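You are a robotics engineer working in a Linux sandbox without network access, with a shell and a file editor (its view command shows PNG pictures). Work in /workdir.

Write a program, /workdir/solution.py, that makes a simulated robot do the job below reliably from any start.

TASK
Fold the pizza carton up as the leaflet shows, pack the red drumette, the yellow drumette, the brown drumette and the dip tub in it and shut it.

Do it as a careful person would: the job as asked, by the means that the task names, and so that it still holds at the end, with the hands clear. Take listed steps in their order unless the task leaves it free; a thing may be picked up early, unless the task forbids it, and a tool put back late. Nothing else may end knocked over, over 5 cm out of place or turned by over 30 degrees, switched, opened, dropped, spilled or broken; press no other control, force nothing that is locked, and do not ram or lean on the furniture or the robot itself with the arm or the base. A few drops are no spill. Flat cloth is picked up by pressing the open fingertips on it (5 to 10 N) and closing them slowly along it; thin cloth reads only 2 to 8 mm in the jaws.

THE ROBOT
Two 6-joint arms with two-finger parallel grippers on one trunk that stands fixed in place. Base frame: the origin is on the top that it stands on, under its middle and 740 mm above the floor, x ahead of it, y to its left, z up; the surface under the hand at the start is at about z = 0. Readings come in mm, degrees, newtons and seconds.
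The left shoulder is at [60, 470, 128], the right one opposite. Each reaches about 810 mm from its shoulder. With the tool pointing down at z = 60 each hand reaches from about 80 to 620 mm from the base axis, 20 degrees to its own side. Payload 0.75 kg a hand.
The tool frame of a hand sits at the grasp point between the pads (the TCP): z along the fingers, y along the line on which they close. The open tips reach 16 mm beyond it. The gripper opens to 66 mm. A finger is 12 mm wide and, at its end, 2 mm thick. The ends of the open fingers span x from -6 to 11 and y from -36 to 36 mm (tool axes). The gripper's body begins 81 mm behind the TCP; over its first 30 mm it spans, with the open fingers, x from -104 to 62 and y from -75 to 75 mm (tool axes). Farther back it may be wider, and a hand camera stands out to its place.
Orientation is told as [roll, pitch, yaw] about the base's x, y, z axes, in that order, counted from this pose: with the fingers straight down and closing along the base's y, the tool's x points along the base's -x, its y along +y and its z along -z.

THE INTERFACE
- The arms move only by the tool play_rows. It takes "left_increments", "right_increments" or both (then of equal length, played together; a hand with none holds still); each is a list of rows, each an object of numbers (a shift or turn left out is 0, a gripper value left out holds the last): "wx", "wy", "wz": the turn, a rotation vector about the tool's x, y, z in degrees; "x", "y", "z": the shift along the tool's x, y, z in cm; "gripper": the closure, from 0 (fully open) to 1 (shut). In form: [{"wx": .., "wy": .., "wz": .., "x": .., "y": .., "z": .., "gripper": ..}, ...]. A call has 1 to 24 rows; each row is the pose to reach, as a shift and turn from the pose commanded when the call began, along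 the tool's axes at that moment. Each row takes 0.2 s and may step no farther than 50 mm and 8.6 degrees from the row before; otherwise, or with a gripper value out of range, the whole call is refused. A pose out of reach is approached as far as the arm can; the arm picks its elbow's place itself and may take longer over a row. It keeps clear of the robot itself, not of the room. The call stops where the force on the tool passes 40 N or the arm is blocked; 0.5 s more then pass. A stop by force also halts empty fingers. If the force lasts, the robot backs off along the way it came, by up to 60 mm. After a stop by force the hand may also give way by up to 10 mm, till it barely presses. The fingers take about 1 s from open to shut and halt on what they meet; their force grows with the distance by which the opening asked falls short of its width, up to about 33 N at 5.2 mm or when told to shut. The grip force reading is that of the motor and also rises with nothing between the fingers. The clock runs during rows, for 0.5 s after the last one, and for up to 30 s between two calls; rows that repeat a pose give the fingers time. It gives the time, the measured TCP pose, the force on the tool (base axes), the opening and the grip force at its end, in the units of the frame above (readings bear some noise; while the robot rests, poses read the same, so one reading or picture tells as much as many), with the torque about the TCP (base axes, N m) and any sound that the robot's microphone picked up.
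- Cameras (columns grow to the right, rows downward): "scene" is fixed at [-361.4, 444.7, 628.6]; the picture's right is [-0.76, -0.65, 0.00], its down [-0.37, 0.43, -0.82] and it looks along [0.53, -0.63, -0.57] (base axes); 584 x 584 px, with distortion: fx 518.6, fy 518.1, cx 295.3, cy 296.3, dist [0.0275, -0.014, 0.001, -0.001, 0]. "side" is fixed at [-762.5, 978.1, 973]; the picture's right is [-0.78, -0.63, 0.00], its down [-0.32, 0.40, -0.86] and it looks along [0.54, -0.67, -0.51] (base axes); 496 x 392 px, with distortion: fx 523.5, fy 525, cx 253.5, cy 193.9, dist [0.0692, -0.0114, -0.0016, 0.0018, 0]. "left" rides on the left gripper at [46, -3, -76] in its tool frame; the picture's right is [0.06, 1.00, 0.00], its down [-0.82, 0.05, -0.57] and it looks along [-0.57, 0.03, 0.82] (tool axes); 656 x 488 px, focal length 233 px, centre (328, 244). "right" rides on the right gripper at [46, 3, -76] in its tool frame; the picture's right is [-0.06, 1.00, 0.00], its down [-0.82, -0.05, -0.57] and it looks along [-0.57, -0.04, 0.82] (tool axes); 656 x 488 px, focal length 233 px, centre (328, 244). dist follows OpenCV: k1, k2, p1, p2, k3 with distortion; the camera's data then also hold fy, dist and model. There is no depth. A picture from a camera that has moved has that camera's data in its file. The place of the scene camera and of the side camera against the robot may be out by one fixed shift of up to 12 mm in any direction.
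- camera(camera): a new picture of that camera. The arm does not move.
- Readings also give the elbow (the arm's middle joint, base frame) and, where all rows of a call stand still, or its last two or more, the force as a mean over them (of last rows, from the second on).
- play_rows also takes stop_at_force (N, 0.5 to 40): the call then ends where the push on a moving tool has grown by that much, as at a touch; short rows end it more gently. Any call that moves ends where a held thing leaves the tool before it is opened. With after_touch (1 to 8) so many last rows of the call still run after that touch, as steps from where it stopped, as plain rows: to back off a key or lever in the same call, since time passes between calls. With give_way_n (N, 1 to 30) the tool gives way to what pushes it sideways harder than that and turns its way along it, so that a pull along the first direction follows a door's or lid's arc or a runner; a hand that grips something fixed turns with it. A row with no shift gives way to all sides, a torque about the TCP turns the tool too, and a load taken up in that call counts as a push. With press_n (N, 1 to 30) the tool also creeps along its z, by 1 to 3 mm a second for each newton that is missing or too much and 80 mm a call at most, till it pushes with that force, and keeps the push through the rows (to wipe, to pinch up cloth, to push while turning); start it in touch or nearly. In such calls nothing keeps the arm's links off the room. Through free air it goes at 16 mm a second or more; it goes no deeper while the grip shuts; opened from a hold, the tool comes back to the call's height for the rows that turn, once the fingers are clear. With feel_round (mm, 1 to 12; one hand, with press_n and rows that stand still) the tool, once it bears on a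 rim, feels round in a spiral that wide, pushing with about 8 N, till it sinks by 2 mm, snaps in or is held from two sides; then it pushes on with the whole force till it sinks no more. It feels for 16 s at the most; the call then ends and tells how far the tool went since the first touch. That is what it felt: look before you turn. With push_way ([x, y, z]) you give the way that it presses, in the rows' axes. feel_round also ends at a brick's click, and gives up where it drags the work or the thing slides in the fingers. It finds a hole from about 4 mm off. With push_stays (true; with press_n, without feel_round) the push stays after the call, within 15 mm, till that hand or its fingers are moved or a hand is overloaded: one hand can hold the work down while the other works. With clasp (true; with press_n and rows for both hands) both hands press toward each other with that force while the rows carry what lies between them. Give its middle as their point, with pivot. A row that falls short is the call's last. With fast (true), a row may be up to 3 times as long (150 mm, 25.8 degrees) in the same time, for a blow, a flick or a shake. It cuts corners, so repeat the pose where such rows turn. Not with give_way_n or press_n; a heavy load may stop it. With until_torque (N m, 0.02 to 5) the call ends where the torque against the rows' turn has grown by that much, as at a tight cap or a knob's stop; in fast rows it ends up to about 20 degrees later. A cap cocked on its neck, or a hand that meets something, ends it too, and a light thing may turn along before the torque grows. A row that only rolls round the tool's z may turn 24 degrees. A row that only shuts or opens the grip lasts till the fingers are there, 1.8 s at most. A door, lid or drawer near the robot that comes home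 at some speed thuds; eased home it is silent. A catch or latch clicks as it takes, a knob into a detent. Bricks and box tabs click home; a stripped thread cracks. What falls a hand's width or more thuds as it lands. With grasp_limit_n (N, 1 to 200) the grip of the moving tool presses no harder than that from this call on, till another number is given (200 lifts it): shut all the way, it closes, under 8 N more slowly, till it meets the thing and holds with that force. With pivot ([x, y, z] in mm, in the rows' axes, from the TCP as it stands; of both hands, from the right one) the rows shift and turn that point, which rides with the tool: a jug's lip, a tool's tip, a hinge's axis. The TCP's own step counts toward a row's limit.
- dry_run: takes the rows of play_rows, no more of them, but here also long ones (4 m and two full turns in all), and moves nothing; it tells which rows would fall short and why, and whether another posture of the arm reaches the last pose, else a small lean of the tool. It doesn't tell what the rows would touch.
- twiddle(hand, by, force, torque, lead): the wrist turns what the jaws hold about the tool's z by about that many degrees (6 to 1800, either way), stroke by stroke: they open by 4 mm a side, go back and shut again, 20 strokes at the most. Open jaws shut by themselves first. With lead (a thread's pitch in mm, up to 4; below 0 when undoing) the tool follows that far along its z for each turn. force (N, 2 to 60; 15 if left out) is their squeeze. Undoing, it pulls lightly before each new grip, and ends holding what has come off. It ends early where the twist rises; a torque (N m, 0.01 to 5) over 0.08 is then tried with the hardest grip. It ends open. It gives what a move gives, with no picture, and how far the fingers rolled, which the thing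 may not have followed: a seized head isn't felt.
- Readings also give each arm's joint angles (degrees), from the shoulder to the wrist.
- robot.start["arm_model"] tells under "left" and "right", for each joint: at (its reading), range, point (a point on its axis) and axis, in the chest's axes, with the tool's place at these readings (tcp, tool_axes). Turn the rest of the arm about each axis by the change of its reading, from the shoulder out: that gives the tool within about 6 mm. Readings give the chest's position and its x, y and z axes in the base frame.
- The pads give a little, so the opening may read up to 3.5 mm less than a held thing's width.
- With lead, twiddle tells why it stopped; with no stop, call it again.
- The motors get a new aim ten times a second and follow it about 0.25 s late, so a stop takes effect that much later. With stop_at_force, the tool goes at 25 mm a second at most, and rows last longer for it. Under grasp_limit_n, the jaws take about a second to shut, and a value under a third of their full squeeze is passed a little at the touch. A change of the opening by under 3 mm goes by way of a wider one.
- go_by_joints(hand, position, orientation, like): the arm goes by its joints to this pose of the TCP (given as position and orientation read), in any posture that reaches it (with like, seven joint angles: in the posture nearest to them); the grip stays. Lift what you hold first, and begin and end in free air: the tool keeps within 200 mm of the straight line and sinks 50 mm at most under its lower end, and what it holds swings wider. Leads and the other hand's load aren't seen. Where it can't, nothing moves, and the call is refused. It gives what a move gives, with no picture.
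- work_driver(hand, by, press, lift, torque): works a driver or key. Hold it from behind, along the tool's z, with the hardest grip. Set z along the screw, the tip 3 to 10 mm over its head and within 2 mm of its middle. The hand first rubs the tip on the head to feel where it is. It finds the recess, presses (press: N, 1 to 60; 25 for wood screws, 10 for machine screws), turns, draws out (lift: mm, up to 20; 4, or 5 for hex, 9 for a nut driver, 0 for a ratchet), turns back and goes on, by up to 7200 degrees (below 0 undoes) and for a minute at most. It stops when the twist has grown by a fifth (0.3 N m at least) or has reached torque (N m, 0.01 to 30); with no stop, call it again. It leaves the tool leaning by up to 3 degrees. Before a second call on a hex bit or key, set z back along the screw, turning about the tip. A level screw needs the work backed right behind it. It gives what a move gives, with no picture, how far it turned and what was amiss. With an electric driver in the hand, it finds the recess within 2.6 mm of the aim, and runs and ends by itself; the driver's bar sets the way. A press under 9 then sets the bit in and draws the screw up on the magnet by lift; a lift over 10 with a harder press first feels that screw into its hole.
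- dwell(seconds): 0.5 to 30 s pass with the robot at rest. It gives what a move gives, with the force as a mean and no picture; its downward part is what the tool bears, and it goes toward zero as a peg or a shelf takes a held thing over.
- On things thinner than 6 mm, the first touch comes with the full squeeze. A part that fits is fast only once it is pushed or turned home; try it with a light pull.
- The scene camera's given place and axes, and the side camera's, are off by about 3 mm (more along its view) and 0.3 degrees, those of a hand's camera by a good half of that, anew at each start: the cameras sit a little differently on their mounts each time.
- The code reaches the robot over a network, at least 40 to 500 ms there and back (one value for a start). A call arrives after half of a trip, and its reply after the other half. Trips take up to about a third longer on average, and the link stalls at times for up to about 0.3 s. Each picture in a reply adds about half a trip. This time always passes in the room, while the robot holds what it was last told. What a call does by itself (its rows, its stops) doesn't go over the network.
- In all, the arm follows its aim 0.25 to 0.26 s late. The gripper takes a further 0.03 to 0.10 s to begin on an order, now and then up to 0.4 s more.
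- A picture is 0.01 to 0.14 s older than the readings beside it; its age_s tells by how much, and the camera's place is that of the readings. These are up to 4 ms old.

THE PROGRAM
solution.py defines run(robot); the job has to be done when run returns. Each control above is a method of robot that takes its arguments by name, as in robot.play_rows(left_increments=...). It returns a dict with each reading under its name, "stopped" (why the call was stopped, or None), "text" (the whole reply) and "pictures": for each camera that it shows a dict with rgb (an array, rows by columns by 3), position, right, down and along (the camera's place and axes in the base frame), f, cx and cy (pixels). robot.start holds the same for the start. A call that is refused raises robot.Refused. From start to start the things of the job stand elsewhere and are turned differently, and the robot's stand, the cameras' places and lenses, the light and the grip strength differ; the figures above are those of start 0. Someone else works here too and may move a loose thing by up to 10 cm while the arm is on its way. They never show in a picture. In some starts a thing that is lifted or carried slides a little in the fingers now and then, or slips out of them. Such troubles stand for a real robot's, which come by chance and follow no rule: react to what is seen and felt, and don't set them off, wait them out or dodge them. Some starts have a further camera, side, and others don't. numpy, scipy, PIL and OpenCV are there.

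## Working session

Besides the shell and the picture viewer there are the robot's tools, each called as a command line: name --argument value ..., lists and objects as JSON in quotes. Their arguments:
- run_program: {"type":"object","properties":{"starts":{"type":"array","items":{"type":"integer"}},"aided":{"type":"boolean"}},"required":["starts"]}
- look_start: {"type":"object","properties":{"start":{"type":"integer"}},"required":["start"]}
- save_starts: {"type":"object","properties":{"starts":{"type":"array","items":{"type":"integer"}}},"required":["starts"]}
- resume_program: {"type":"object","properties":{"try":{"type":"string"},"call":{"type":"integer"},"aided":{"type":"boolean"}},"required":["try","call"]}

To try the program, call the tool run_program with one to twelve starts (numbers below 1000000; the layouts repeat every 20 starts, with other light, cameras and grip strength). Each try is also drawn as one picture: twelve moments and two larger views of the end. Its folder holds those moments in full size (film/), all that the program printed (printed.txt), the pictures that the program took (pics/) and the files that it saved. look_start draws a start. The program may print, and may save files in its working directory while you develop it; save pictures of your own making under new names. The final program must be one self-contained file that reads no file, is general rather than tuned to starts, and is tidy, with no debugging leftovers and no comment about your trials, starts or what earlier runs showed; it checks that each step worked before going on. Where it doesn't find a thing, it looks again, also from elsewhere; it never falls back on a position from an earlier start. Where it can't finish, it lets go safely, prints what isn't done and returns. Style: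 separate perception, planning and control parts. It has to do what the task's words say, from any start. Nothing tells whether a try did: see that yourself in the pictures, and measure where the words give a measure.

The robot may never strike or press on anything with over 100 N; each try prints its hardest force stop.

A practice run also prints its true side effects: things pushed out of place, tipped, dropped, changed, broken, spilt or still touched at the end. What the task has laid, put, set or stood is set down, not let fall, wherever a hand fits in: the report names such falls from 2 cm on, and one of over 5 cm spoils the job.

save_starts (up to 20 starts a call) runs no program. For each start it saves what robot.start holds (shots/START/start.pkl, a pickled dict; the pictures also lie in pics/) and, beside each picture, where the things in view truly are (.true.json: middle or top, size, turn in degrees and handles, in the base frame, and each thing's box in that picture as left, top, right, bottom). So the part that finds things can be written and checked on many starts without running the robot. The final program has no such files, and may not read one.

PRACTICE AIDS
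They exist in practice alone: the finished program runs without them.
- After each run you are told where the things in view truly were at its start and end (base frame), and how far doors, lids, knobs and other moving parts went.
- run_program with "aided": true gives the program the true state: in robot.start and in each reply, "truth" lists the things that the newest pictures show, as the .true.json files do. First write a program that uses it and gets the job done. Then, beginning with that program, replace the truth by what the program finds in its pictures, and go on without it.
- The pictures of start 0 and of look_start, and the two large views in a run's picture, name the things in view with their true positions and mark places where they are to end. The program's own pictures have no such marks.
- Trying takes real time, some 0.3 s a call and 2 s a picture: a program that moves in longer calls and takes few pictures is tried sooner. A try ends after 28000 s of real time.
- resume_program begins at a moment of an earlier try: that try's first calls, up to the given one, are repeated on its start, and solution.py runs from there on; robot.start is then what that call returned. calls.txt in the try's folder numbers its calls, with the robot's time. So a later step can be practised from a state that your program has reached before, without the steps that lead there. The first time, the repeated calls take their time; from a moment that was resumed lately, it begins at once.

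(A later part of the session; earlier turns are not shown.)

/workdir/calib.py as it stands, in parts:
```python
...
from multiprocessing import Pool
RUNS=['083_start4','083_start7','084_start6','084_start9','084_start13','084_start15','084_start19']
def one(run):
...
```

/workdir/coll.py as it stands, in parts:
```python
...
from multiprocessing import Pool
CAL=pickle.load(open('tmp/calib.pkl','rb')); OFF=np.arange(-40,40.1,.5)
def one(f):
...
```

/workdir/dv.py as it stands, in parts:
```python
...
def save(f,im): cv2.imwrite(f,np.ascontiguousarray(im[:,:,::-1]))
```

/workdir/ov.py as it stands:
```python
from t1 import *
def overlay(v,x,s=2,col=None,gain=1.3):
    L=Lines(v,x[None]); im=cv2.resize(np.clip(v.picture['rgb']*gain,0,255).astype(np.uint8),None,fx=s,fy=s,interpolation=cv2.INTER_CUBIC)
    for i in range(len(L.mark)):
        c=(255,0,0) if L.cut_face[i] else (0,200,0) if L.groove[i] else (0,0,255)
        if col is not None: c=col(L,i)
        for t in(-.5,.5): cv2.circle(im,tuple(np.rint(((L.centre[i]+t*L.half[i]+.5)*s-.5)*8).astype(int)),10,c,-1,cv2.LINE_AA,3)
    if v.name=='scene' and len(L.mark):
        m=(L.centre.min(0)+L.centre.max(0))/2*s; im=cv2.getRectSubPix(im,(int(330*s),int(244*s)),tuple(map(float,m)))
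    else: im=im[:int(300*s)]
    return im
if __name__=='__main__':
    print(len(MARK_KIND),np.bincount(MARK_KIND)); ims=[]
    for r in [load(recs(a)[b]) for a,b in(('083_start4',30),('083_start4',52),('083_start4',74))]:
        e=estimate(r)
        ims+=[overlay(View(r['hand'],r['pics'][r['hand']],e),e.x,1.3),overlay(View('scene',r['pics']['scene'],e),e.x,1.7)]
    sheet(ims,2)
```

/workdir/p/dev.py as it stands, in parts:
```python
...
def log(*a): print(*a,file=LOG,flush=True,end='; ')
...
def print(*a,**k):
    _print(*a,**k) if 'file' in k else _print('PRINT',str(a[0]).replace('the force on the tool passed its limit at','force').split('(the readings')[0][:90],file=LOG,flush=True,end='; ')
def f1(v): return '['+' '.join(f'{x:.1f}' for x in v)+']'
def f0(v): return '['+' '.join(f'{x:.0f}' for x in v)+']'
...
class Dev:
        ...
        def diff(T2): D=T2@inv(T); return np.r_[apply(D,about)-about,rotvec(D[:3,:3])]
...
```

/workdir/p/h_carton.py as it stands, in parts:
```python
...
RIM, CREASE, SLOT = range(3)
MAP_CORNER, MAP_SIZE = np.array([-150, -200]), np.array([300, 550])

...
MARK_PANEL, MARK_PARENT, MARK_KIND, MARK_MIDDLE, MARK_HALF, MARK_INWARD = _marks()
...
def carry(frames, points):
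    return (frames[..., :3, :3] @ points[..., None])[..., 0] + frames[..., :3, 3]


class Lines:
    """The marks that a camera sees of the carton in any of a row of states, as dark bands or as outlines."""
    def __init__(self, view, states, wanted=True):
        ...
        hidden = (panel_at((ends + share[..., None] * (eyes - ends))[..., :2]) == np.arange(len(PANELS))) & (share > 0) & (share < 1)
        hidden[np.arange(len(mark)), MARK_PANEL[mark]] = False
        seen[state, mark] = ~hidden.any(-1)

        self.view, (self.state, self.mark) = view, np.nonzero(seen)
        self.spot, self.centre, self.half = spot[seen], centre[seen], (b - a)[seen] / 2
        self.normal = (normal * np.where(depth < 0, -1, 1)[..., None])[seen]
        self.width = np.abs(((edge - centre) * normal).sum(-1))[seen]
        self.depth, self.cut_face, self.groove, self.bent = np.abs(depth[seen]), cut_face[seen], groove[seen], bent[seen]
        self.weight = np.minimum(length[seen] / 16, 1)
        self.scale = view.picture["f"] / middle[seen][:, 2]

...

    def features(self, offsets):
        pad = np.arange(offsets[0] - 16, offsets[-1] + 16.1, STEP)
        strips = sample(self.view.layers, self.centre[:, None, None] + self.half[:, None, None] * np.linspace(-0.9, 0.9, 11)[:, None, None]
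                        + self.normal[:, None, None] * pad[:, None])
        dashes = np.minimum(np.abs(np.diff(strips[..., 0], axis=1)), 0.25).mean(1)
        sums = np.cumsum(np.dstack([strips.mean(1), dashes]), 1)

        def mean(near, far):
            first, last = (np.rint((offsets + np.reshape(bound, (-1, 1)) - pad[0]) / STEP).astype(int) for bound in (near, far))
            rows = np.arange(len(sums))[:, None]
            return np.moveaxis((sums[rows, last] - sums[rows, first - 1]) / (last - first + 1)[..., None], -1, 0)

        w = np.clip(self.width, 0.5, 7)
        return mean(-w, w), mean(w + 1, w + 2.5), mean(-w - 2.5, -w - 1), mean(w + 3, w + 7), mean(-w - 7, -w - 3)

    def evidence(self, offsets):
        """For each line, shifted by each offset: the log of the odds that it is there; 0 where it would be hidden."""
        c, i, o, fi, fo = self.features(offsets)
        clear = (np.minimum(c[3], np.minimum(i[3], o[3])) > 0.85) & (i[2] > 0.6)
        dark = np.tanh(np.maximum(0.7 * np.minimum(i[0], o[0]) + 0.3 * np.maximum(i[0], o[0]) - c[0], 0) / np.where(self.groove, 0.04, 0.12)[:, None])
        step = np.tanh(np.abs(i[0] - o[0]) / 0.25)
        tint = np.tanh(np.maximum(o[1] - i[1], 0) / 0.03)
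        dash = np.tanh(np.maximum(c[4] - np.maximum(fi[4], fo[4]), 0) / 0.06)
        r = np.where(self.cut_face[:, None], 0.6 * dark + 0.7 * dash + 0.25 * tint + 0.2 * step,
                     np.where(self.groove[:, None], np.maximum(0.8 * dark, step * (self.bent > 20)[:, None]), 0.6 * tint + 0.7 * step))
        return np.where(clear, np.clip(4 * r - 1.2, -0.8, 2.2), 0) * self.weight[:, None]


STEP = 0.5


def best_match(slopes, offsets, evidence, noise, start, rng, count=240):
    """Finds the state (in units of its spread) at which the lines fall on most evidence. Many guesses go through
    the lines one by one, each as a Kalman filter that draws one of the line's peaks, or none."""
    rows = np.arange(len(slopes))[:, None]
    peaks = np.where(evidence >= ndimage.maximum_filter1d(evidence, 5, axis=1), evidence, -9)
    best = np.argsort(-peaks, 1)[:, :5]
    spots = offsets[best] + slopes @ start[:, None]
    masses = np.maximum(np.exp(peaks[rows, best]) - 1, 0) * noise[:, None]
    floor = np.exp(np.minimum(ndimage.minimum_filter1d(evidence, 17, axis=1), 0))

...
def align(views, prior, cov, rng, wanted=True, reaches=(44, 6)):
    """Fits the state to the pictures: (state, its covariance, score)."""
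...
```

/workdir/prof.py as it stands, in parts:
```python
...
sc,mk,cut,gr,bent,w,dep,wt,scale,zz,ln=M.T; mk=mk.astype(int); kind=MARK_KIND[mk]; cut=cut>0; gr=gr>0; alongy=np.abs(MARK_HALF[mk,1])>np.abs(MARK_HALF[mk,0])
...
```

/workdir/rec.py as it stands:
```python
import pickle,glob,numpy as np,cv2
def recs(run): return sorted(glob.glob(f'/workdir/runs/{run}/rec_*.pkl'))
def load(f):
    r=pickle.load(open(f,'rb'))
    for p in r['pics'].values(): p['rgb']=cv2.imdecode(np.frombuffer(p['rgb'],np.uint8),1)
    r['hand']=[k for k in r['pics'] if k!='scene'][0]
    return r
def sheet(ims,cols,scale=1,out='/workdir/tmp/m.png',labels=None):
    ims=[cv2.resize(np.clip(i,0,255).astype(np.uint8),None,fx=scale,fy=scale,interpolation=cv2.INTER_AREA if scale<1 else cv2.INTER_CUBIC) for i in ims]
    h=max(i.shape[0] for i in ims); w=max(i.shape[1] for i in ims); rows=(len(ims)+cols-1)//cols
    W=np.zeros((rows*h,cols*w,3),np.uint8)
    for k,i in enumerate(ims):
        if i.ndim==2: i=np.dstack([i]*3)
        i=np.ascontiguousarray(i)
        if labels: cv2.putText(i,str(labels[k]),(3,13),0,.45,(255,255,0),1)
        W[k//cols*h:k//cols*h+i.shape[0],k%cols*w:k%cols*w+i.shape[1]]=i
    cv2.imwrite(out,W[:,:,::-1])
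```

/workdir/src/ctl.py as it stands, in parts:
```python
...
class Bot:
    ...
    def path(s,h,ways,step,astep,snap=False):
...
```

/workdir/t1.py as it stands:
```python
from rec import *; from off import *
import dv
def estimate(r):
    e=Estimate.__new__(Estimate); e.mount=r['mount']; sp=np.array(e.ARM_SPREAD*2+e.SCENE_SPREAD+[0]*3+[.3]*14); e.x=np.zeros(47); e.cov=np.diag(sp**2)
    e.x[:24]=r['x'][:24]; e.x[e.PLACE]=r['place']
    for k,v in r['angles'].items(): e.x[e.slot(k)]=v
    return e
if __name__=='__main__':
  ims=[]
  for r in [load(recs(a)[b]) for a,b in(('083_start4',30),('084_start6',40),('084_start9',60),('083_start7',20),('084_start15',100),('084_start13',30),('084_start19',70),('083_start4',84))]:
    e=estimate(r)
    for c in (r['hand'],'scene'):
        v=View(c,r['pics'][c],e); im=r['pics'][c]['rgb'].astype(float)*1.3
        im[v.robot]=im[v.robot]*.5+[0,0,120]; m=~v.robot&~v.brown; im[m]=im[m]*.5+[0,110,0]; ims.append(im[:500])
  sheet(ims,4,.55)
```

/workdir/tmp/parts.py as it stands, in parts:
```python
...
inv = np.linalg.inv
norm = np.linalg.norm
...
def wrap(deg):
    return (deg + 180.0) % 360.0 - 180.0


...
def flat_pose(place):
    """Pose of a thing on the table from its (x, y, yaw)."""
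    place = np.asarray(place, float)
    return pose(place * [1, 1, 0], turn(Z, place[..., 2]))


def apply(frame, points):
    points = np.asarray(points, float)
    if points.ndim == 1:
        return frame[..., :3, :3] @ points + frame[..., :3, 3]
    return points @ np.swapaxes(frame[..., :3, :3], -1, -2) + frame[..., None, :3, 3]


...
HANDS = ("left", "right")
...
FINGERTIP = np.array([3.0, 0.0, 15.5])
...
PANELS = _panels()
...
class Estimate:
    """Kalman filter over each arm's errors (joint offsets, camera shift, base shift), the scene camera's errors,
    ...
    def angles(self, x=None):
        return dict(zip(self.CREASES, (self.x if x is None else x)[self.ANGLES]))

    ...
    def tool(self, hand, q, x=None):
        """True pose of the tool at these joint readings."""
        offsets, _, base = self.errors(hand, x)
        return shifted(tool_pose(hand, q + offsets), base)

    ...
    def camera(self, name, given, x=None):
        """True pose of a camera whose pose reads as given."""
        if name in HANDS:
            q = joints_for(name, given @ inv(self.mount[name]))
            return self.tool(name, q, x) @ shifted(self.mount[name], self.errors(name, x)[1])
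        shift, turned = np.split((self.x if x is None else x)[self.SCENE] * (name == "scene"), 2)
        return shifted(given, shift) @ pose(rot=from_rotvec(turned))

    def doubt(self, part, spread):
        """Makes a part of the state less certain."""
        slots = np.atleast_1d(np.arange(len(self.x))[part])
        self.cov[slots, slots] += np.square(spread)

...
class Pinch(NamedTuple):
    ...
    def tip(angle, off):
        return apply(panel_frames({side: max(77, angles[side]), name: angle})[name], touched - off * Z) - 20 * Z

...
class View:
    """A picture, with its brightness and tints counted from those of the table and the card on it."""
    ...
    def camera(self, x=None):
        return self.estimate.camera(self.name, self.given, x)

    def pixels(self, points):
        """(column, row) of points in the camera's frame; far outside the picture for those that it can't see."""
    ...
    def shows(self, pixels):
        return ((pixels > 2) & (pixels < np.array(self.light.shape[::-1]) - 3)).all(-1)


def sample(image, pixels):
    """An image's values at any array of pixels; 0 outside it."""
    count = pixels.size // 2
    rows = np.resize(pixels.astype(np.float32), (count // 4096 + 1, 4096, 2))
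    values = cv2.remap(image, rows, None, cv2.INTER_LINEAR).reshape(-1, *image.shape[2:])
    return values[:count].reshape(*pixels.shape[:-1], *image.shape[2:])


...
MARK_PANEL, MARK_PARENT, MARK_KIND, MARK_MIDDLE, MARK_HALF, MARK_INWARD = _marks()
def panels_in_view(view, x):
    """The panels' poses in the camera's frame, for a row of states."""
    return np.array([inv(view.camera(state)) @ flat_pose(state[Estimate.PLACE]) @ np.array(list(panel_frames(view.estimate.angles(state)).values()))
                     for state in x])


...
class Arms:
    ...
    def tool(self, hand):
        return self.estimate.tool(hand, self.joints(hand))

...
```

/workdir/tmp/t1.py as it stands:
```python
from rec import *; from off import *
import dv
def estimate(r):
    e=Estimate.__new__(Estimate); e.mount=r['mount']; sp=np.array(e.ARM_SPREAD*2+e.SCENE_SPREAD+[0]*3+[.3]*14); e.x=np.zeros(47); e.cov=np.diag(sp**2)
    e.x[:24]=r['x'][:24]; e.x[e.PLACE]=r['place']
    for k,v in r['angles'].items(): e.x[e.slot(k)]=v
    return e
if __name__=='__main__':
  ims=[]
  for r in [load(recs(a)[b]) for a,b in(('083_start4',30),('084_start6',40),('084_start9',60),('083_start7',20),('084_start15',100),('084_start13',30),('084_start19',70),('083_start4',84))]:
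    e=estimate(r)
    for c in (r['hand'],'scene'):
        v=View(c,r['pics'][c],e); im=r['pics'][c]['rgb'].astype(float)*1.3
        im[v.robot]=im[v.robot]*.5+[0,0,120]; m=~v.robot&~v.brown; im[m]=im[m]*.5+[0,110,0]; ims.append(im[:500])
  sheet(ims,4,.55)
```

View /workdir/tmp/m.png

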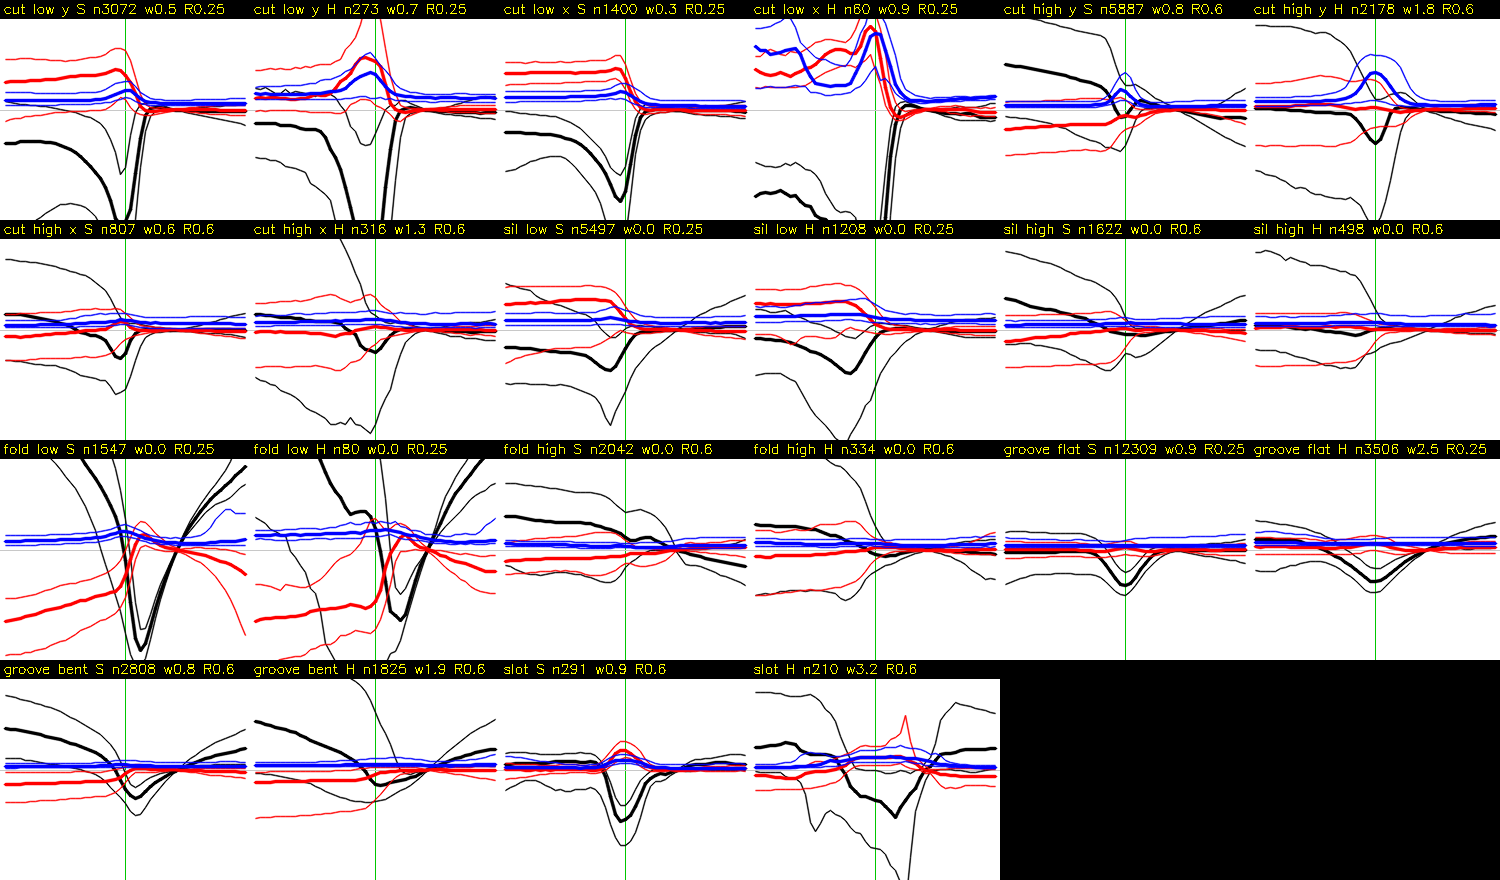

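```bash
cd /workdir && cat > fitev.py <<'E'
from prof import *
from scipy.optimize import minimize
rng=np.random.default_rng(0)
S=np.cumsum(P,1); rows=np.arange(len(P))[:,None]
def feats(offs):
    def mean(a,b):
        f,l=(np.rint((offs+np.reshape(x,(-1,1))+40)/.5).astype(int) for x in(a,b)); return np.moveaxis((S[rows,l]-S[rows,f-1])/(l-f+1)[...,None],-1,0)
    ww=np.clip(w,.5,7); c,i,o,fi,fo=mean(-ww,ww),mean(ww+1,ww+2.5),mean(-ww-2.5,-ww-1),mean(ww+3,ww+7),mean(-ww-7,-ww-3)
    t=np.tanh; ok=(np.minimum(c[3],np.minimum(i[3],o[3]))>.85)&(i[2]>.6)
    F=dict(one=0*c[0]+1,trough=t((np.minimum(i[0],o[0])-c[0])/.03),deep=t((np.minimum(i[0],o[0])-c[0])/.15),wide=t((np.minimum(fi[0],fo[0])-c[0])/.05),widedeep=t((np.minimum(fi[0],fo[0])-c[0])/.25),
      ins=t((i[0]-c[0])/.06),out=t((o[0]-c[0])/.06),insb=t((i[0]-c[0])/.25),outb=t((o[0]-c[0])/.25),step=t(np.abs(i[0]-o[0])/.15),
      sharp=t((np.abs(i[0]-o[0])-np.maximum(np.abs(fi[0]-i[0]),np.abs(fo[0]-o[0])))/.08),
      tint=t((o[1]-i[1])/.02),tintf=t((fo[1]-fi[1])/.03),tinta=t(np.abs(o[1]-i[1])/.03),tintc=t((c[1]-np.maximum(fi[1],fo[1]))/.02),
      dash=t((c[4]-np.maximum(fi[4],fo[4]))/.04),dashn=t((c[4]-np.maximum(i[4],o[4]))/.03),dashc=t(c[4]/.05),calm=t(np.abs(fi[0]-i[0])/.06),calmo=t(np.abs(fo[0]-o[0])/.06),smooth=t(fi[4]/.02),smoothi=t(i[4]/.02),
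      red=t(fi[1]/.05),light=t(i[0]/.5),shade=t((fi[0]-i[0])/.15),shadeo=t((fo[0]-o[0])/.15))
    return F,ok
Fp,okp=feats(np.zeros((len(P),1)))
no=(np.clip(w,.5,7)[:,None]+2+rng.random((len(P),6))**1.5*17)*rng.choice([-1,1],(len(P),6)); Fn,okn=feats(no)
names=list(Fp)
CL={'cut low':cut&(zz<5),'cut high':cut&(zz>5),'sil low':~cut&(kind==0)&(zz<5),'high':~cut&~gr&(zz>5),'fold low':~gr&(kind==1)&(zz<5),'groove flat':gr&(kind==1)&(bent<8),'groove bent':gr&(kind==1)&(bent>8),'slot':kind==2}
def data(m,ns):
    A=np.stack([Fp[n][m][okp[m]] for n in ns],1); B=np.stack([Fn[n][m][okn[m]] for n in ns],1); wa=np.where(sc[m]>0,1,2.5)[:,None]*wt[m][:,None]
    wa,wb=(wa*okp[m])[okp[m]],(wa*okn[m])[okn[m]]; return A,B,wa/wa.sum(),wb/wb.sum()
def fit(m,ns):
    A,B,wa,wb=data(m,ns); Xx=np.vstack([A,-B]).astype(float); W=np.r_[wa,wb]; b=np.zeros(len(ns))
    for _ in range(7):
        p=1/(1+np.exp(Xx@b)); b+=np.linalg.solve((Xx*(W*p*(1-p))[:,None]).T@Xx+1e-3*np.eye(len(ns)),Xx.T@(W*p)-1e-3*b)
    return b,1-(W*np.logaddexp(0,-Xx@b)).sum()/(2*np.log(2))
if __name__=='__main__':
    print('all',{k:round(fit(m,names)[1],2) for k,m in CL.items()})
    ns=['one']
    for it in range(10):
        r={n:np.array([fit(m&(np.arange(len(m))%3==0 if m.sum()>4000 else True),ns+[n])[1] for m in CL.values()]) for n in names if n not in ns}
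        n=max(r,key=lambda n:r[n]@[1,2,1.5,1.5,.5,2,1.5,.3]); ns.append(n); print(n,np.round(r[n],2))
    for k,m in CL.items(): print(k,f1(fit(m,ns)[0]))
E
export OMP_NUM_THREADS=2; time python3 fitev.py
```

```text
all {'cut low': np.float64(0.68), 'cut high': np.float64(0.59), 'sil low': np.float64(0.53), 'high': np.float64(0.39), 'fold low': np.float64(0.81), 'groove flat': np.float64(0.79), 'groove bent': np.float64(0.6), 'slot': np.float64(0.85)}
tinta [0.29 0.23 0.35 0.27 0.34 0.   0.15 0.02]
trough [0.49 0.32 0.35 0.27 0.37 0.51 0.27 0.4 ]
step [0.56 0.33 0.36 0.29 0.41 0.66 0.36 0.6 ]
dash [0.56 0.47 0.36 0.29 0.43 0.68 0.37 0.7 ]
light [0.6  0.48 0.44 0.33 0.55 0.68 0.38 0.7 ]
shade [0.6  0.5  0.44 0.33 0.64 0.69 0.44 0.7 ]
tint [0.61 0.51 0.46 0.33 0.74 0.7  0.46 0.71]
tintc [0.61 0.51 0.47 0.33 0.74 0.7  0.48 0.8 ]
shadeo [0.62 0.51 0.48 0.34 0.74 0.72 0.51 0.8 ]
sharp [0.62 0.51 0.48 0.35 0.75 0.72 0.55 0.8 ]
cut low [-2.2 1.6 2.6 4.3 0.1 1.6 -0.1 1.0 0.4 0.5 0.2]
cut high [-1.5 2.7 1.3 1.5 2.0 1.2 -0.6 -0.4 -0.6 0.1 0.4]
sil low [-2.7 3.8 1.0 3.4 -0.4 2.5 0.6 1.1 -1.1 1.3 0.2]
high [-1.8 2.8 1.0 2.2 -0.5 1.3 -0.1 0.4 -0.5 0.5 0.6]
fold low [-4.7 1.1 0.5 -0.3 0.2 -2.1 3.3 -1.9 -0.7 1.0 0.9]
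groove flat [-2.3 -0.9 4.8 5.2 -3.5 0.3 1.7 0.5 -2.2 2.1 0.4]
groove bent [-1.3 0.2 2.4 1.7 -0.8 1.7 2.5 -0.5 -1.8 1.6 1.6]
slot [-3.4 1.2 2.1 3.5 1.2 -1.7 -0.3 0.5 2.9 0.3 0.6]
real	0m28.703s
user	0m29.618s
sys	0m0.700s
```

```bash
cd /workdir && sed -i "s/    F=dict(one=0\*c\[0\]+1,/    F=dict(one=0*c[0]+1,dip=t(((i[0]+o[0])\/2-c[0])\/.04),dipb=t(((i[0]+o[0])\/2-c[0])\/.12),dipw=t(((fi[0]+fo[0])\/2-c[0])\/.08),dipww=t(((fi[0]+fo[0])\/2-c[0])\/.25),stepb=t(np.abs(i[0]-o[0])\/.4),/; s/range(10):/range(8):/" fitev.py && python3 fitev.py
```

```text
all {'cut low': np.float64(0.68), 'cut high': np.float64(0.59), 'sil low': np.float64(0.53), 'high': np.float64(0.4), 'fold low': np.float64(0.82), 'groove flat': np.float64(0.82), 'groove bent': np.float64(0.62), 'slot': np.float64(0.86)}
dip [0.26 0.16 0.   0.02 0.02 0.59 0.14 0.51]
tinta [0.47 0.33 0.35 0.27 0.37 0.6  0.3  0.56]
dash [0.49 0.47 0.35 0.27 0.4  0.65 0.3  0.65]
shade [0.49 0.49 0.35 0.28 0.57 0.66 0.38 0.66]
insb [0.56 0.49 0.4  0.28 0.72 0.66 0.43 0.7 ]
wide [0.59 0.5  0.41 0.28 0.75 0.69 0.44 0.72]
sharp [0.6  0.5  0.41 0.32 0.75 0.7  0.49 0.74]
tintc [0.61 0.51 0.43 0.32 0.75 0.73 0.51 0.77]
cut low [-1.6 -0.1 2.5 -0.6 -0.6 3.6 1.8 0.8 -0.6]
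cut high [-1.7 0.9 2.5 1.8 -1.0 0.5 0.6 0.5 -1.1]
sil low [-1.9 -0.9 4.9 -0.4 -0.7 2.6 1.3 0.8 -1.4]
high [-1.6 0.3 3.1 -0.5 -0.8 0.6 0.7 0.9 -0.7]
fold low [-2.9 1.0 2.1 -0.3 2.9 -4.4 1.5 0.6 0.2]
groove flat [-2.6 3.8 1.2 -4.1 -0.1 1.7 2.2 0.6 -3.2]
groove bent [-1.4 1.5 0.6 -0.5 1.9 -1.0 1.2 1.5 -1.5]
slot [-2.7 1.0 2.6 0.4 0.5 1.5 0.5 1.3 2.6]
```

```bash
cd /workdir && tail -c 60 runs/084_start*/log.txt | grep -o "[0-9]* [0-9]*s cpu [0-9]*"; python3 - <<'E'
s=open('p/h_carton.py').read()
a=s.index('    def features('); b=s.index('def best_match')
s=s[:a]+'''    def evidence(self, offsets):
        """For each line, shifted by each offset: the log of the odds that it is there; 0 where it would be hidden."""
        across = np.arange(offsets[0] - 15, offsets[-1] + 15, PIXEL_STEP)
        strips = sample(self.view.layers, self.centre[:, None, None] + self.half[:, None, None] * np.linspace(-0.9, 0.9, 11)[:, None, None]
                        + self.normal[:, None, None] * across[:, None])
        dashes = np.minimum(np.abs(np.diff(strips[..., 0], axis=1)), 0.25).mean(1)
        sums, rows = np.cumsum(np.dstack([strips.mean(1), dashes]), 1), np.arange(len(strips))[:, None]

        def mean(near, far):
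            first, last = (np.rint((offsets + bound - across[0]) / PIXEL_STEP).astype(int) for bound in (near, far))
            return (sums[rows, last] - sums[rows, first - 1]) / (last - first + 1)[..., None]

        # Five strips side by side, the line's own in the middle, from the outside to the inside.
        w = np.clip(self.width, 0.5, 7)[:, None]
        light, tint, brown, free, dashes = np.moveaxis(np.array([
            mean(-w - 7, -w - 3), mean(-w - 2.5, -w - 1), mean(-w, w), mean(w + 1, w + 2.5), mean(w + 3, w + 7)]), -1, 0)
        cues = np.tanh([((light[1] + light[3]) / 2 - light[2]) / 0.04, np.abs(tint[1] - tint[3]) / 0.03,
                        (dashes[2] - dashes[::4].max(0)) / 0.04, (light[4] - light[3]) / 0.15, (light[3] - light[2]) / 0.25,
                        (light[::4].min(0) - light[2]) / 0.05, (tint[2] - tint[::4].max(0)) / 0.02,
                        (np.abs(light[1] - light[3]) - np.abs(light[::4] - light[1:4:2]).max(0)) / 0.08])
        odds = self.looks[:, :1] + np.einsum("lc,clo->lo", self.looks[:, 1:], cues)
        return np.clip(0.7 * odds, -0.8, 2.0) * self.weight[:, None] * (free[1:4].min(0) > 0.85) * (brown[3] > 0.6)


'''+s[b:]
s=s.replace('/ STEP)','/ PIXEL_STEP)').replace(', STEP)',', PIXEL_STEP)')
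s=s.replace('''MAP_CORNER, MAP_SIZE =''','''PIXEL_STEP = 0.5

# How a kind of line looks: the weights of these cues in the log of its odds.
#                      none  thin  tint  dashed shaded lighter wide  redder sharp
#                            dip   step         inside inside  dip          step
LOOKS = np.array([[-2.7, 1.0, 2.6, 0.4, 0.5, 1.5, 0.5, 2.6, 1.3],  # slot
                  [-2.6, 3.8, 1.2, -4.1, -0.1, 1.7, 2.2, -3.2, 0.6],  # flat crease
                  [-1.4, 1.5, 0.6, -0.5, 1.9, -1.0, 1.2, -1.5, 1.5],  # inner corner
                  [-1.7, 0.9, 2.5, 1.8, -1.0, 0.5, 0.6, -1.1, 0.5],  # cut face, raised
                  [-1.6, -0.1, 2.5, -0.6, -0.6, 3.6, 1.8, -0.6, 0.8],  # cut face on the table
                  [-1.6, 0.3, 3.1, -0.5, -0.8, 0.6, 0.7, -0.7, 0.9],  # outline, raised
                  [-2.9, 1.0, 2.1, -0.3, 2.9, -4.4, 1.5, 0.2, 0.6],  # foot of a wall
                  [-1.9, -0.9, 4.9, -0.4, -0.7, 2.6, 1.3, -1.4, 0.8]])  # outline on the table
MAP_CORNER, MAP_SIZE =''')
s=s.replace('''        self.depth, self.cut_face, self.groove, self.bent = np.abs(depth[seen]), cut_face[seen], groove[seen], bent[seen]
''','''        raised = apply(view.camera(), middle)[..., 2] > 5
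        kinds = [MARK_KIND == SLOT, groove & (bent < 8), groove, cut_face & raised, cut_face, raised, MARK_KIND == CREASE]
        self.looks = LOOKS[np.select(kinds, range(len(kinds)), len(kinds))[seen]]
''').replace("raised = apply(view.camera(), middle)[..., 2] > 5","raised = carry((inv(frames[:, :1]) @ frames)[:, MARK_PANEL], spot)[..., 2] > 5")
s+='''

def support(views, x):
    """For each panel, the evidence of its own lines at this state, and their number."""
    sums = np.zeros((2, len(PANELS)))
    for lines in (Lines(view, x[None]) for view in views):
        if len(lines.mark):
            evidence = lines.evidence(np.arange(-1, 1.1, PIXEL_STEP)).max(1)
            sums += [np.bincount(MARK_PANEL[lines.mark], values, len(PANELS)) for values in (evidence, lines.weight * (evidence != 0))]
    return sums


def fit_carton(views, estimate, moved, rng):
    """Aligns the carton, and tries other angles for the panels that were moved."""
    def with_angles(x, source):
        x = x.copy()
        x[slots] = source[slots]
        return x

    slots = [estimate.slot(panel) for panel in PANELS if panel in moved]
    x, cov, score = align(views, estimate.x, estimate.cov, rng)
    best = x
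    for slot in slots:
        near = 2 * cov
        near[slots, slots] += 16
        guesses = np.tile(best, (12, 1))
        guesses[1:, slot] = np.arange(3, 140, 13)
        fits = [align(views, guess, near, rng, reaches=(20,)) for guess in guesses]
        best = max(fits, key=lambda fit: fit[2] - min(abs(fit[0][slot] - estimate.x[slot]) / 5, 6))[0]
    if np.abs(best - x)[slots].max(initial=0) > 5:
        other = align(views, with_angles(estimate.x, best), estimate.cov, rng)
        x, cov, score = max((x, cov, score), other, key=lambda fit: fit[2])
    return x, cov, score
'''
open('p/h_carton.py','w').write(s)
E
sed -i 's/c=(255,0,0) if L.cut_face.*/c=[(0,200,0),(0,200,0),(0,200,0),(255,0,0),(255,0,0),(0,0,255),(0,0,255),(0,0,255)][(LOOKS==L.looks[i]).all(1).argmax()]/' ov.py
cat > track.py <<'E'
# tracks through recorded runs as the program would; a check that goes wrong is reset to the truth
import sys,time; from t1 import *
from multiprocessing import Pool
RUNS=['083_start4','083_start7','084_start6','084_start9','084_start13','084_start15','084_start19']
SH=lambda n:''.join(x[0] for x in n.split()).upper() if ' ' in n else n[:3]
CAL=pickle.load(open('tmp/calib.pkl','rb'))
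def step(e,r,rng,last):
    moved={}
    if r['exp']:
        pl,mm,deg,moved=r['exp']; d=np.array(pl)-last['place']; d[2]=wrap(d[2]); e.x[e.PLACE]+=d; e.doubt(e.PLACE,[mm,mm,deg])
        for k,a in moved.items(): e.x[e.slot(k)]=a; e.doubt(e.slot(k),8)
    e.doubt(e.PLACE,[1.5,1.5,.5]); e.doubt(e.ANGLES,np.where(e.x[e.ANGLES]>4,3,.4))
    h=12*HANDS.index(r['hand']); e.doubt(slice(h,h+6),.06); e.doubt(slice(h+9,h+12),.2)
    vs=[View(c,p,e) for c,p in r['pics'].items()]
    return vs,fit_carton(vs,e,moved,rng),moved
def one(run):
    rng=np.random.default_rng(0); e=None; out=[]; t0=time.time(); last=None
    for k,f in enumerate(recs(run)[:LIM]):
        r=load(f)
        if e is None: e=estimate(r); e.cov[:24,:24]=r['cov'][:24,:24]*2; e.doubt(e.PLACE,[2,2,.5]); last=r
        prior=(e.x.copy(),e.cov.copy()); vs,(x,cov,s),moved=step(e,r,rng,last); pri=(e.x.copy(),e.cov.copy()); e.x,e.cov=x,cov; last=r
        T=x.copy(); T[e.PLACE]=r['place']; T[e.ANGLES]=[r['angles'].get(c,0) for c in e.CREASES]; err=x-T; err[32]=wrap(err[32])
        rel=np.zeros(3)
        if f in CAL:
            q=r['q'][r['hand']]; tip=lambda x: apply(inv(flat_pose(x[30:33]))@e.tool(r['hand'],q,x),FINGERTIP+60*Z); rel=tip(x)-tip(CAL[f])
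        sd=np.sqrt(np.diag(cov)); out.append(dict(f=f,n=r['n'],hand=r['hand'],what=r['what'],err=err,sd=sd,s=s,x=x.copy(),T=T,prior=pri,moved=moved,rel=rel,sup=support(vs,x)))
        if norm(err[30:32])>14 or abs(err[32])>4: e.x[e.PLACE]=T[e.PLACE]
        bad=np.abs(err[33:])>9; e.x[33:][bad]=T[33:][bad]
    return run,out,(time.time()-t0)/len(out)
def report(res,detail=True):
    for run,out,t in res:
        E=np.array([o['err'] for o in out]); R=np.array([o['rel'] for o in out]); A=np.abs(E[:,33:]).max(1)
        print(run,len(out),f'{t:.1f}s place',f1(np.percentile(norm(E[:,30:32],axis=1),[50,90,100])),'yaw',f1(np.percentile(np.abs(wrap(E[:,32])),[50,90,100])),'rel',f1(np.percentile(norm(R,axis=1),[50,90,100])),'ang',f1(np.percentile(A,[50,90,100])),'score',f0(np.percentile([o['s'] for o in out],[0,10,50])))
        if detail: print('    ',' | '.join(f"{o['n']}{o['hand'][0]} s{o['s']:.0f}"+(f" rel{norm(o['rel']):.0f}" if norm(o['rel'])>4 else '')+''.join(f" {SH(c)}{'*' if c in o['moved'] else ''}{o['T'][33+i]:.0f}>{o['x'][33+i]:.0f}~{o['sd'][33+i]:.0f}" for i,c in enumerate(Estimate.CREASES) if abs(o['err'][33+i])>9) for o in out if np.abs(o['err'][33:]).max()>9 or norm(o['rel'])>4))
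if __name__=='__main__':
    LIM=int(sys.argv[1]); runs=[RUNS[int(i)] for i in sys.argv[2:]] or RUNS
    with Pool(2) as p: res=p.map(one,runs,1)
    pickle.dump(res,open('tmp/track.pkl','wb')); report(res)
E
export OMP_NUM_THREADS=1; time python3 track.py 200 0 2
```

```text
370 1465s cpu 167
944 2483s cpu 215
749 1967s cpu 179
738 2240s cpu 209
10 44s cpu 7
1169 2959s cpu 160
083_start4 95 1.6s place [0.9 1.6 2.5] yaw [0.2 0.7 1.0] rel [1.2 2.4 4.0] ang [7.3 10.5 61.2] score [79 154 208]
     178r s170 LFE*74>87~1 | 224l s160 WT*77>88~6 IW*102>92~6 | 228l s180 RFE90>99~1 LFE90>100~1 | 233l s178 WT88>77~7 IW91>103~7 | 247r s169 fla0>10~4 | 257r s143 LW1>11~2 | 266r s233 IW92>80~4 LFE90>99~1 | 297r s254 LFE90>99~1 | 321r s200 LFE90>99~1 | 352r s250 LW*10>20~2 | 383r s261 LFE90>99~1 | 414l s153 LFE90>99~1 | 418r s210 RFE90>99~2 | 477l s147 RFE90>99~4 | 481l s155 LFE90>99~3 | 486r s211 IW92>104~5 | 493r s224 WT88>77~5 | 498l s170 RFE90>99~2 | 504l s195 LFE90>100~1 | 547l s181 LFE90>100~2 | 557l s169 RFE90>100~1 | 571l s79 BW*29>90~1 fla56>41~3 | 580l s99 FW89>103~1
084_start6 126 1.3s place [2.0 3.2 4.0] yaw [0.3 0.8 1.3] rel [1.8 3.5 12.6] ang [7.6 12.5 59.4] score [42 83 159]
     88r s159 LS10>0~1 | 257l s189 LFE86>70~1 | 266l s177 WT*78>94~6 IW*101>84~6 | 278l s171 WT86>71~5 | 293l s196 IW93>103~5 | 298l s161 LW1>11~1 | 304r s183 WT86>73~4 IW93>105~4 | 328r s119 rel7 WT86>77~6 IW93>105~5 | 348r s70 rel9 RW11>-3~1 | 352l s127 IW93>105~6 | 363l s125 WT86>71~6 IW93>102~5 | 366l s119 WT86>76~6 IW93>106~5 | 380l s121 WT86>70~6 IW93>110~5 | 390l s122 WT86>73~6 IW93>107~5 | 406l s128 IW93>102~6 | 409l s129 WT86>76~7 IW93>103~6 LFE90>99~3 | 417l s130 rel5 | 425l s186 WT86>75~6 | 443r s108 IW93>102~5 | 459l s206 IW93>102~3 | 502l s187 IW93>103~3 | 518l s211 IW93>103~3 | 546l s170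 WT86>76~6 IW93>104~5 | 603r s85 rel13 | 607r s87 rel7 | 632l s60 fla42>33~5 RFE90>80~4 | 638l s91 WT86>96~7 | 658l s97 RBE88>98~3 | 661l s94 LBE88>97~2 | 670l s106 LFE90>104~4 | 686l s139 RFE90>101~4 | 699l s79 rel4 | 704r s93 LFE90>103~3 | 721r s90 rel4 BW*30>90~1 | 732r s72 rel6 fla*35>87~1 LFE90>101~2 | 734r s83 rel6 | 736r s80 rel6 FW89>99~1 | 738r s82 rel6 RFE90>100~3
real	2m47.455s
user	5m18.608s
sys	0m1.303s
```

```bash
cd /workdir && cat > resid.py <<'E'
from t1 import *
from multiprocessing import Pool
CAL=pickle.load(open('tmp/calib.pkl','rb')); OFF=np.arange(-5,5.1,.5)
def one(f):
    r=load(f); e=estimate(r); e.x=CAL[f].copy(); out=[]
    e.cov=np.zeros((47,47)); e.doubt(e.PLACE,[1,1,.3]); e.doubt(slice(0,6),.15); e.doubt(slice(12,18),.15); e.doubt(e.ANGLES,.3)
    for c,p in r['pics'].items():
        v=View(c,p,e); x=align([v],e.x,e.cov,np.random.default_rng(0),reaches=(6,))[0]; L=Lines(v,x[None])
        if not len(L.mark): continue
        E=L.evidence(OFF); W=np.maximum(E-E.max(1,keepdims=True)+.5,0); o=(W*OFF).sum(1)/W.sum(1); ok=(E.max(1)>1)&(E!=0).all(1)
        cl=np.array([(LOOKS==l).all(1).argmax() for l in L.looks]); F=panels_in_view(v,x[None])[0][MARK_PANEL[L.mark]]
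        ppm=((v.pixels(carry(F,L.spot+MARK_INWARD[L.mark]))-L.centre)*L.normal).sum(1); ppz=((v.pixels(carry(F,L.spot+Z))-L.centre)*L.normal).sum(1)
        out.append(np.c_[np.full(len(o),c=='scene'),L.mark,cl,o,ppm,ppz,L.scale][ok])
    return np.vstack(out) if out else np.zeros((0,7))
if __name__=='__main__':
    with Pool(2) as p: R=np.vstack(p.map(one,list(CAL)[::2]))
    np.save('tmp/resid.npy',R); sc,mk,cl,o,ppm,ppz,scale=R.T; mk=mk.astype(int)
    for k in range(8):
        m=cl==k; A=np.c_[o*0+1,ppm,ppz][m]; b=np.linalg.lstsq(A,o[m],rcond=None)[0]; print(k,m.sum(),'px,inward mm,z mm',np.round(b,2),'sd S/H',f1([(o[m]-A@b)[sc[m]==s].std() for s in(1,0)]),'mean',f1([o[m&(sc==s)].mean() for s in(1,0)]))
    names=list(PANELS); out={}
    for j in range(len(MARK_KIND)):
        key=(names[MARK_PANEL[j]].replace('left ','').replace('right ',''),MARK_KIND[j],round(abs(MARK_MIDDLE[j,0])) if abs(MARK_HALF[j,1])>.5 else -1,round(MARK_MIDDLE[j,1]) if abs(MARK_HALF[j,0])>.3 else -1); out.setdefault(key,[]).append(j)
    for key,js in out.items():
        m=np.isin(mk,js)&np.isin(cl,(0,1,4,7))&(ppm>.45); h=np.isin(mk,js)&(cl==3)&(ppm>.4)
        print(key[0],'RCS'[key[1]],key[2:],m.sum(),f'{np.median(o[m]/ppm[m]):.1f}' if m.sum()>8 else '',f'up {np.median(o[h]/ppm[h]):.1f}' if h.sum()>8 else '',end=' | ')
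E
export OMP_NUM_THREADS=1; time python3 resid.py
```

```text
0 470 px,inward mm,z mm [-0.25  0.37  1.83] sd S/H [0.5 1.0] mean [-0.2 0.8]
1 16324 px,inward mm,z mm [0.01 0.05 0.18] sd S/H [1.1 1.3] mean [0.1 0.1]
2 4861 px,inward mm,z mm [-0.52  0.58  0.17] sd S/H [1.1 1.4] mean [-0.3 -0.2]
3 7344 px,inward mm,z mm [-0.25  0.07 -0.03] sd S/H [1.0 1.4] mean [-0.2 -0.3]
4 4622 px,inward mm,z mm [-0.17 -0.63  1.66] sd S/H [0.8 1.3] mean [0.0 -0.5]
5 3432 px,inward mm,z mm [ 1.31 -1.42  0.8 ] sd S/H [1.7 1.5] mean [0.6 0.2]
6 1616 px,inward mm,z mm [-0.63  1.39  0.08] sd S/H [0.6 1.4] mean [-0.2 -0.2]
7 5737 px,inward mm,z mm [ 0.25 -0.04  0.29] sd S/H [1.1 1.5] mean [0.2 0.0]
front wall R (92, -1) 478 -0.2 up -0.4 | front wall C (-1, -86) 1479 0.5  | wall top C (-1, -134) 1127 2.4  | inner wall R (88, -1) 438 0.6 up -0.3 | inner wall C (-1, -141) 1262 -0.6  | inner wall R (-1, -186) 731 -0.4 up -0.3 | inner wall R (-1, -190) 365 0.3 up -0.3 | back wall R (92, -1) 854 0.9 up 0.1 | back wall C (-1, 86) 2260 -0.0  | lid C (-1, 134) 1764 0.7  | flap R (79, 308) 123 0.0 up -0.1 | flap R (74, 327) 86 0.3 up -0.3 | flap C (-1, 298) 1054 -0.2  | flap R (-1, 336) 388 -1.4 up -1.2 | side C (92, -1) 955 0.0  | side R (140, -1) 499 0.3 up -0.3 | front ear R (94, -1) 330 1.3  | front ear C (-1, -83) 597 -0.5  | front ear R (138, -1) 134 1.0 up 0.6 | front ear R (134, -132) 52 0.8 up 0.1 | front ear R (-1, -142) 118 -0.5 up -0.9 | back ear R (94, -1) 514 1.4  | back ear C (-1, 83) 554 0.2  | back ear R (138, -1) 26 1.0 up 0.9 | back ear R (134, 129) 69 1.4 up 0.9 | back ear R (-1, 138) 80 -0.0 up -0.4 | wing C (86, -1) 2044 -0.2  | wing R (92, 144) 235 -0.0  | wing R (105, 154) 393 -1.3 up -1.0 | wing R (118, 174) 338 -1.7 up -1.2 | wing R (124, -1) 750 -2.2 up -1.4 | wing R (96, 290)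 119 1.8 up 0.8 | wing R (115, 282) 98 1.2 up 1.2 | bottom S (-1, -79) 443 -0.1  | 
real	0m46.813s
user	1m23.935s
sys	0m4.786s
```

```bash
cd /workdir && cat > tmp/t4.py <<'E'
import sys; sys.path.insert(0,'/workdir')
from t1 import *
CAL=pickle.load(open('tmp/calib.pkl','rb'))
S=3.2; xs=np.arange(55,150,1/S); ys=np.arange(345,-195,-1/S); Xg,Yg=np.meshgrid(xs,ys); acc=np.zeros((*Xg.shape,2)); W=np.zeros(Xg.shape)
for f,x in list(CAL.items()):
    r=pickle.load(open(f,'rb'))
    if abs(r['angles'].get('back wall',0))>1.5: continue
    r=load(f); e=estimate(r); e.x=x.copy(); h=r['hand']; v=View(h,r['pics'][h],e); A=e.angles()
    for sg,nm in((1,'right'),(-1,'left')):
        ok=np.zeros(Xg.shape,bool)
        if abs(A[nm+' wing'])<1.5 and abs(A['flap'])<1.5: ok|=Yg>(142 if abs(A[nm+' side'])>1.5 else 100)
        if abs(A[nm+' side'])<1.5 and abs(A['front wall'])<1.5: ok|=Yg<=142
        Pc=apply(inv(v.camera())@e.carton,np.dstack([sg*Xg,Yg,0*Xg+3]).reshape(-1,3)).reshape(*Xg.shape,3); px=v.pixels(Pc); L=sample(v.layers,px)
        w=ok*v.shows(px)*(L[...,3]>.99)*(L[...,2]>.99)*(150/np.maximum(Pc[...,2],60))**2*(150/norm(Pc,axis=-1))**2; acc+=L[...,:2]*w[...,None]; W+=w
acc/=W[...,None]+1e-9; ims=[]
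for ch,g in((0,500),(1,2500)):
    a=acc[...,ch]; im=np.dstack([np.clip(128+(a-np.median(a))*g,0,255)]*3).astype(np.uint8).copy()
    for p in PANELS.values():
        o=p['outline']
        for a,b in zip(o,np.roll(o,1,0)):
            for q in np.linspace(a,b,int(norm(a-b)/4)+2): cv2.circle(im,(int(round((q[0]-55)*S*8)),int(round((345-q[1])*S*8))),8,(255,0,0),-1,cv2.LINE_AA,3)
    ims+=[im[:900],im[-480:]]
sheet([ims[0],ims[2],np.vstack([ims[1][:-30],ims[3][:-30]])],3,1.3)
E
python3 tmp/t4.py
```

```text
(no output)
```

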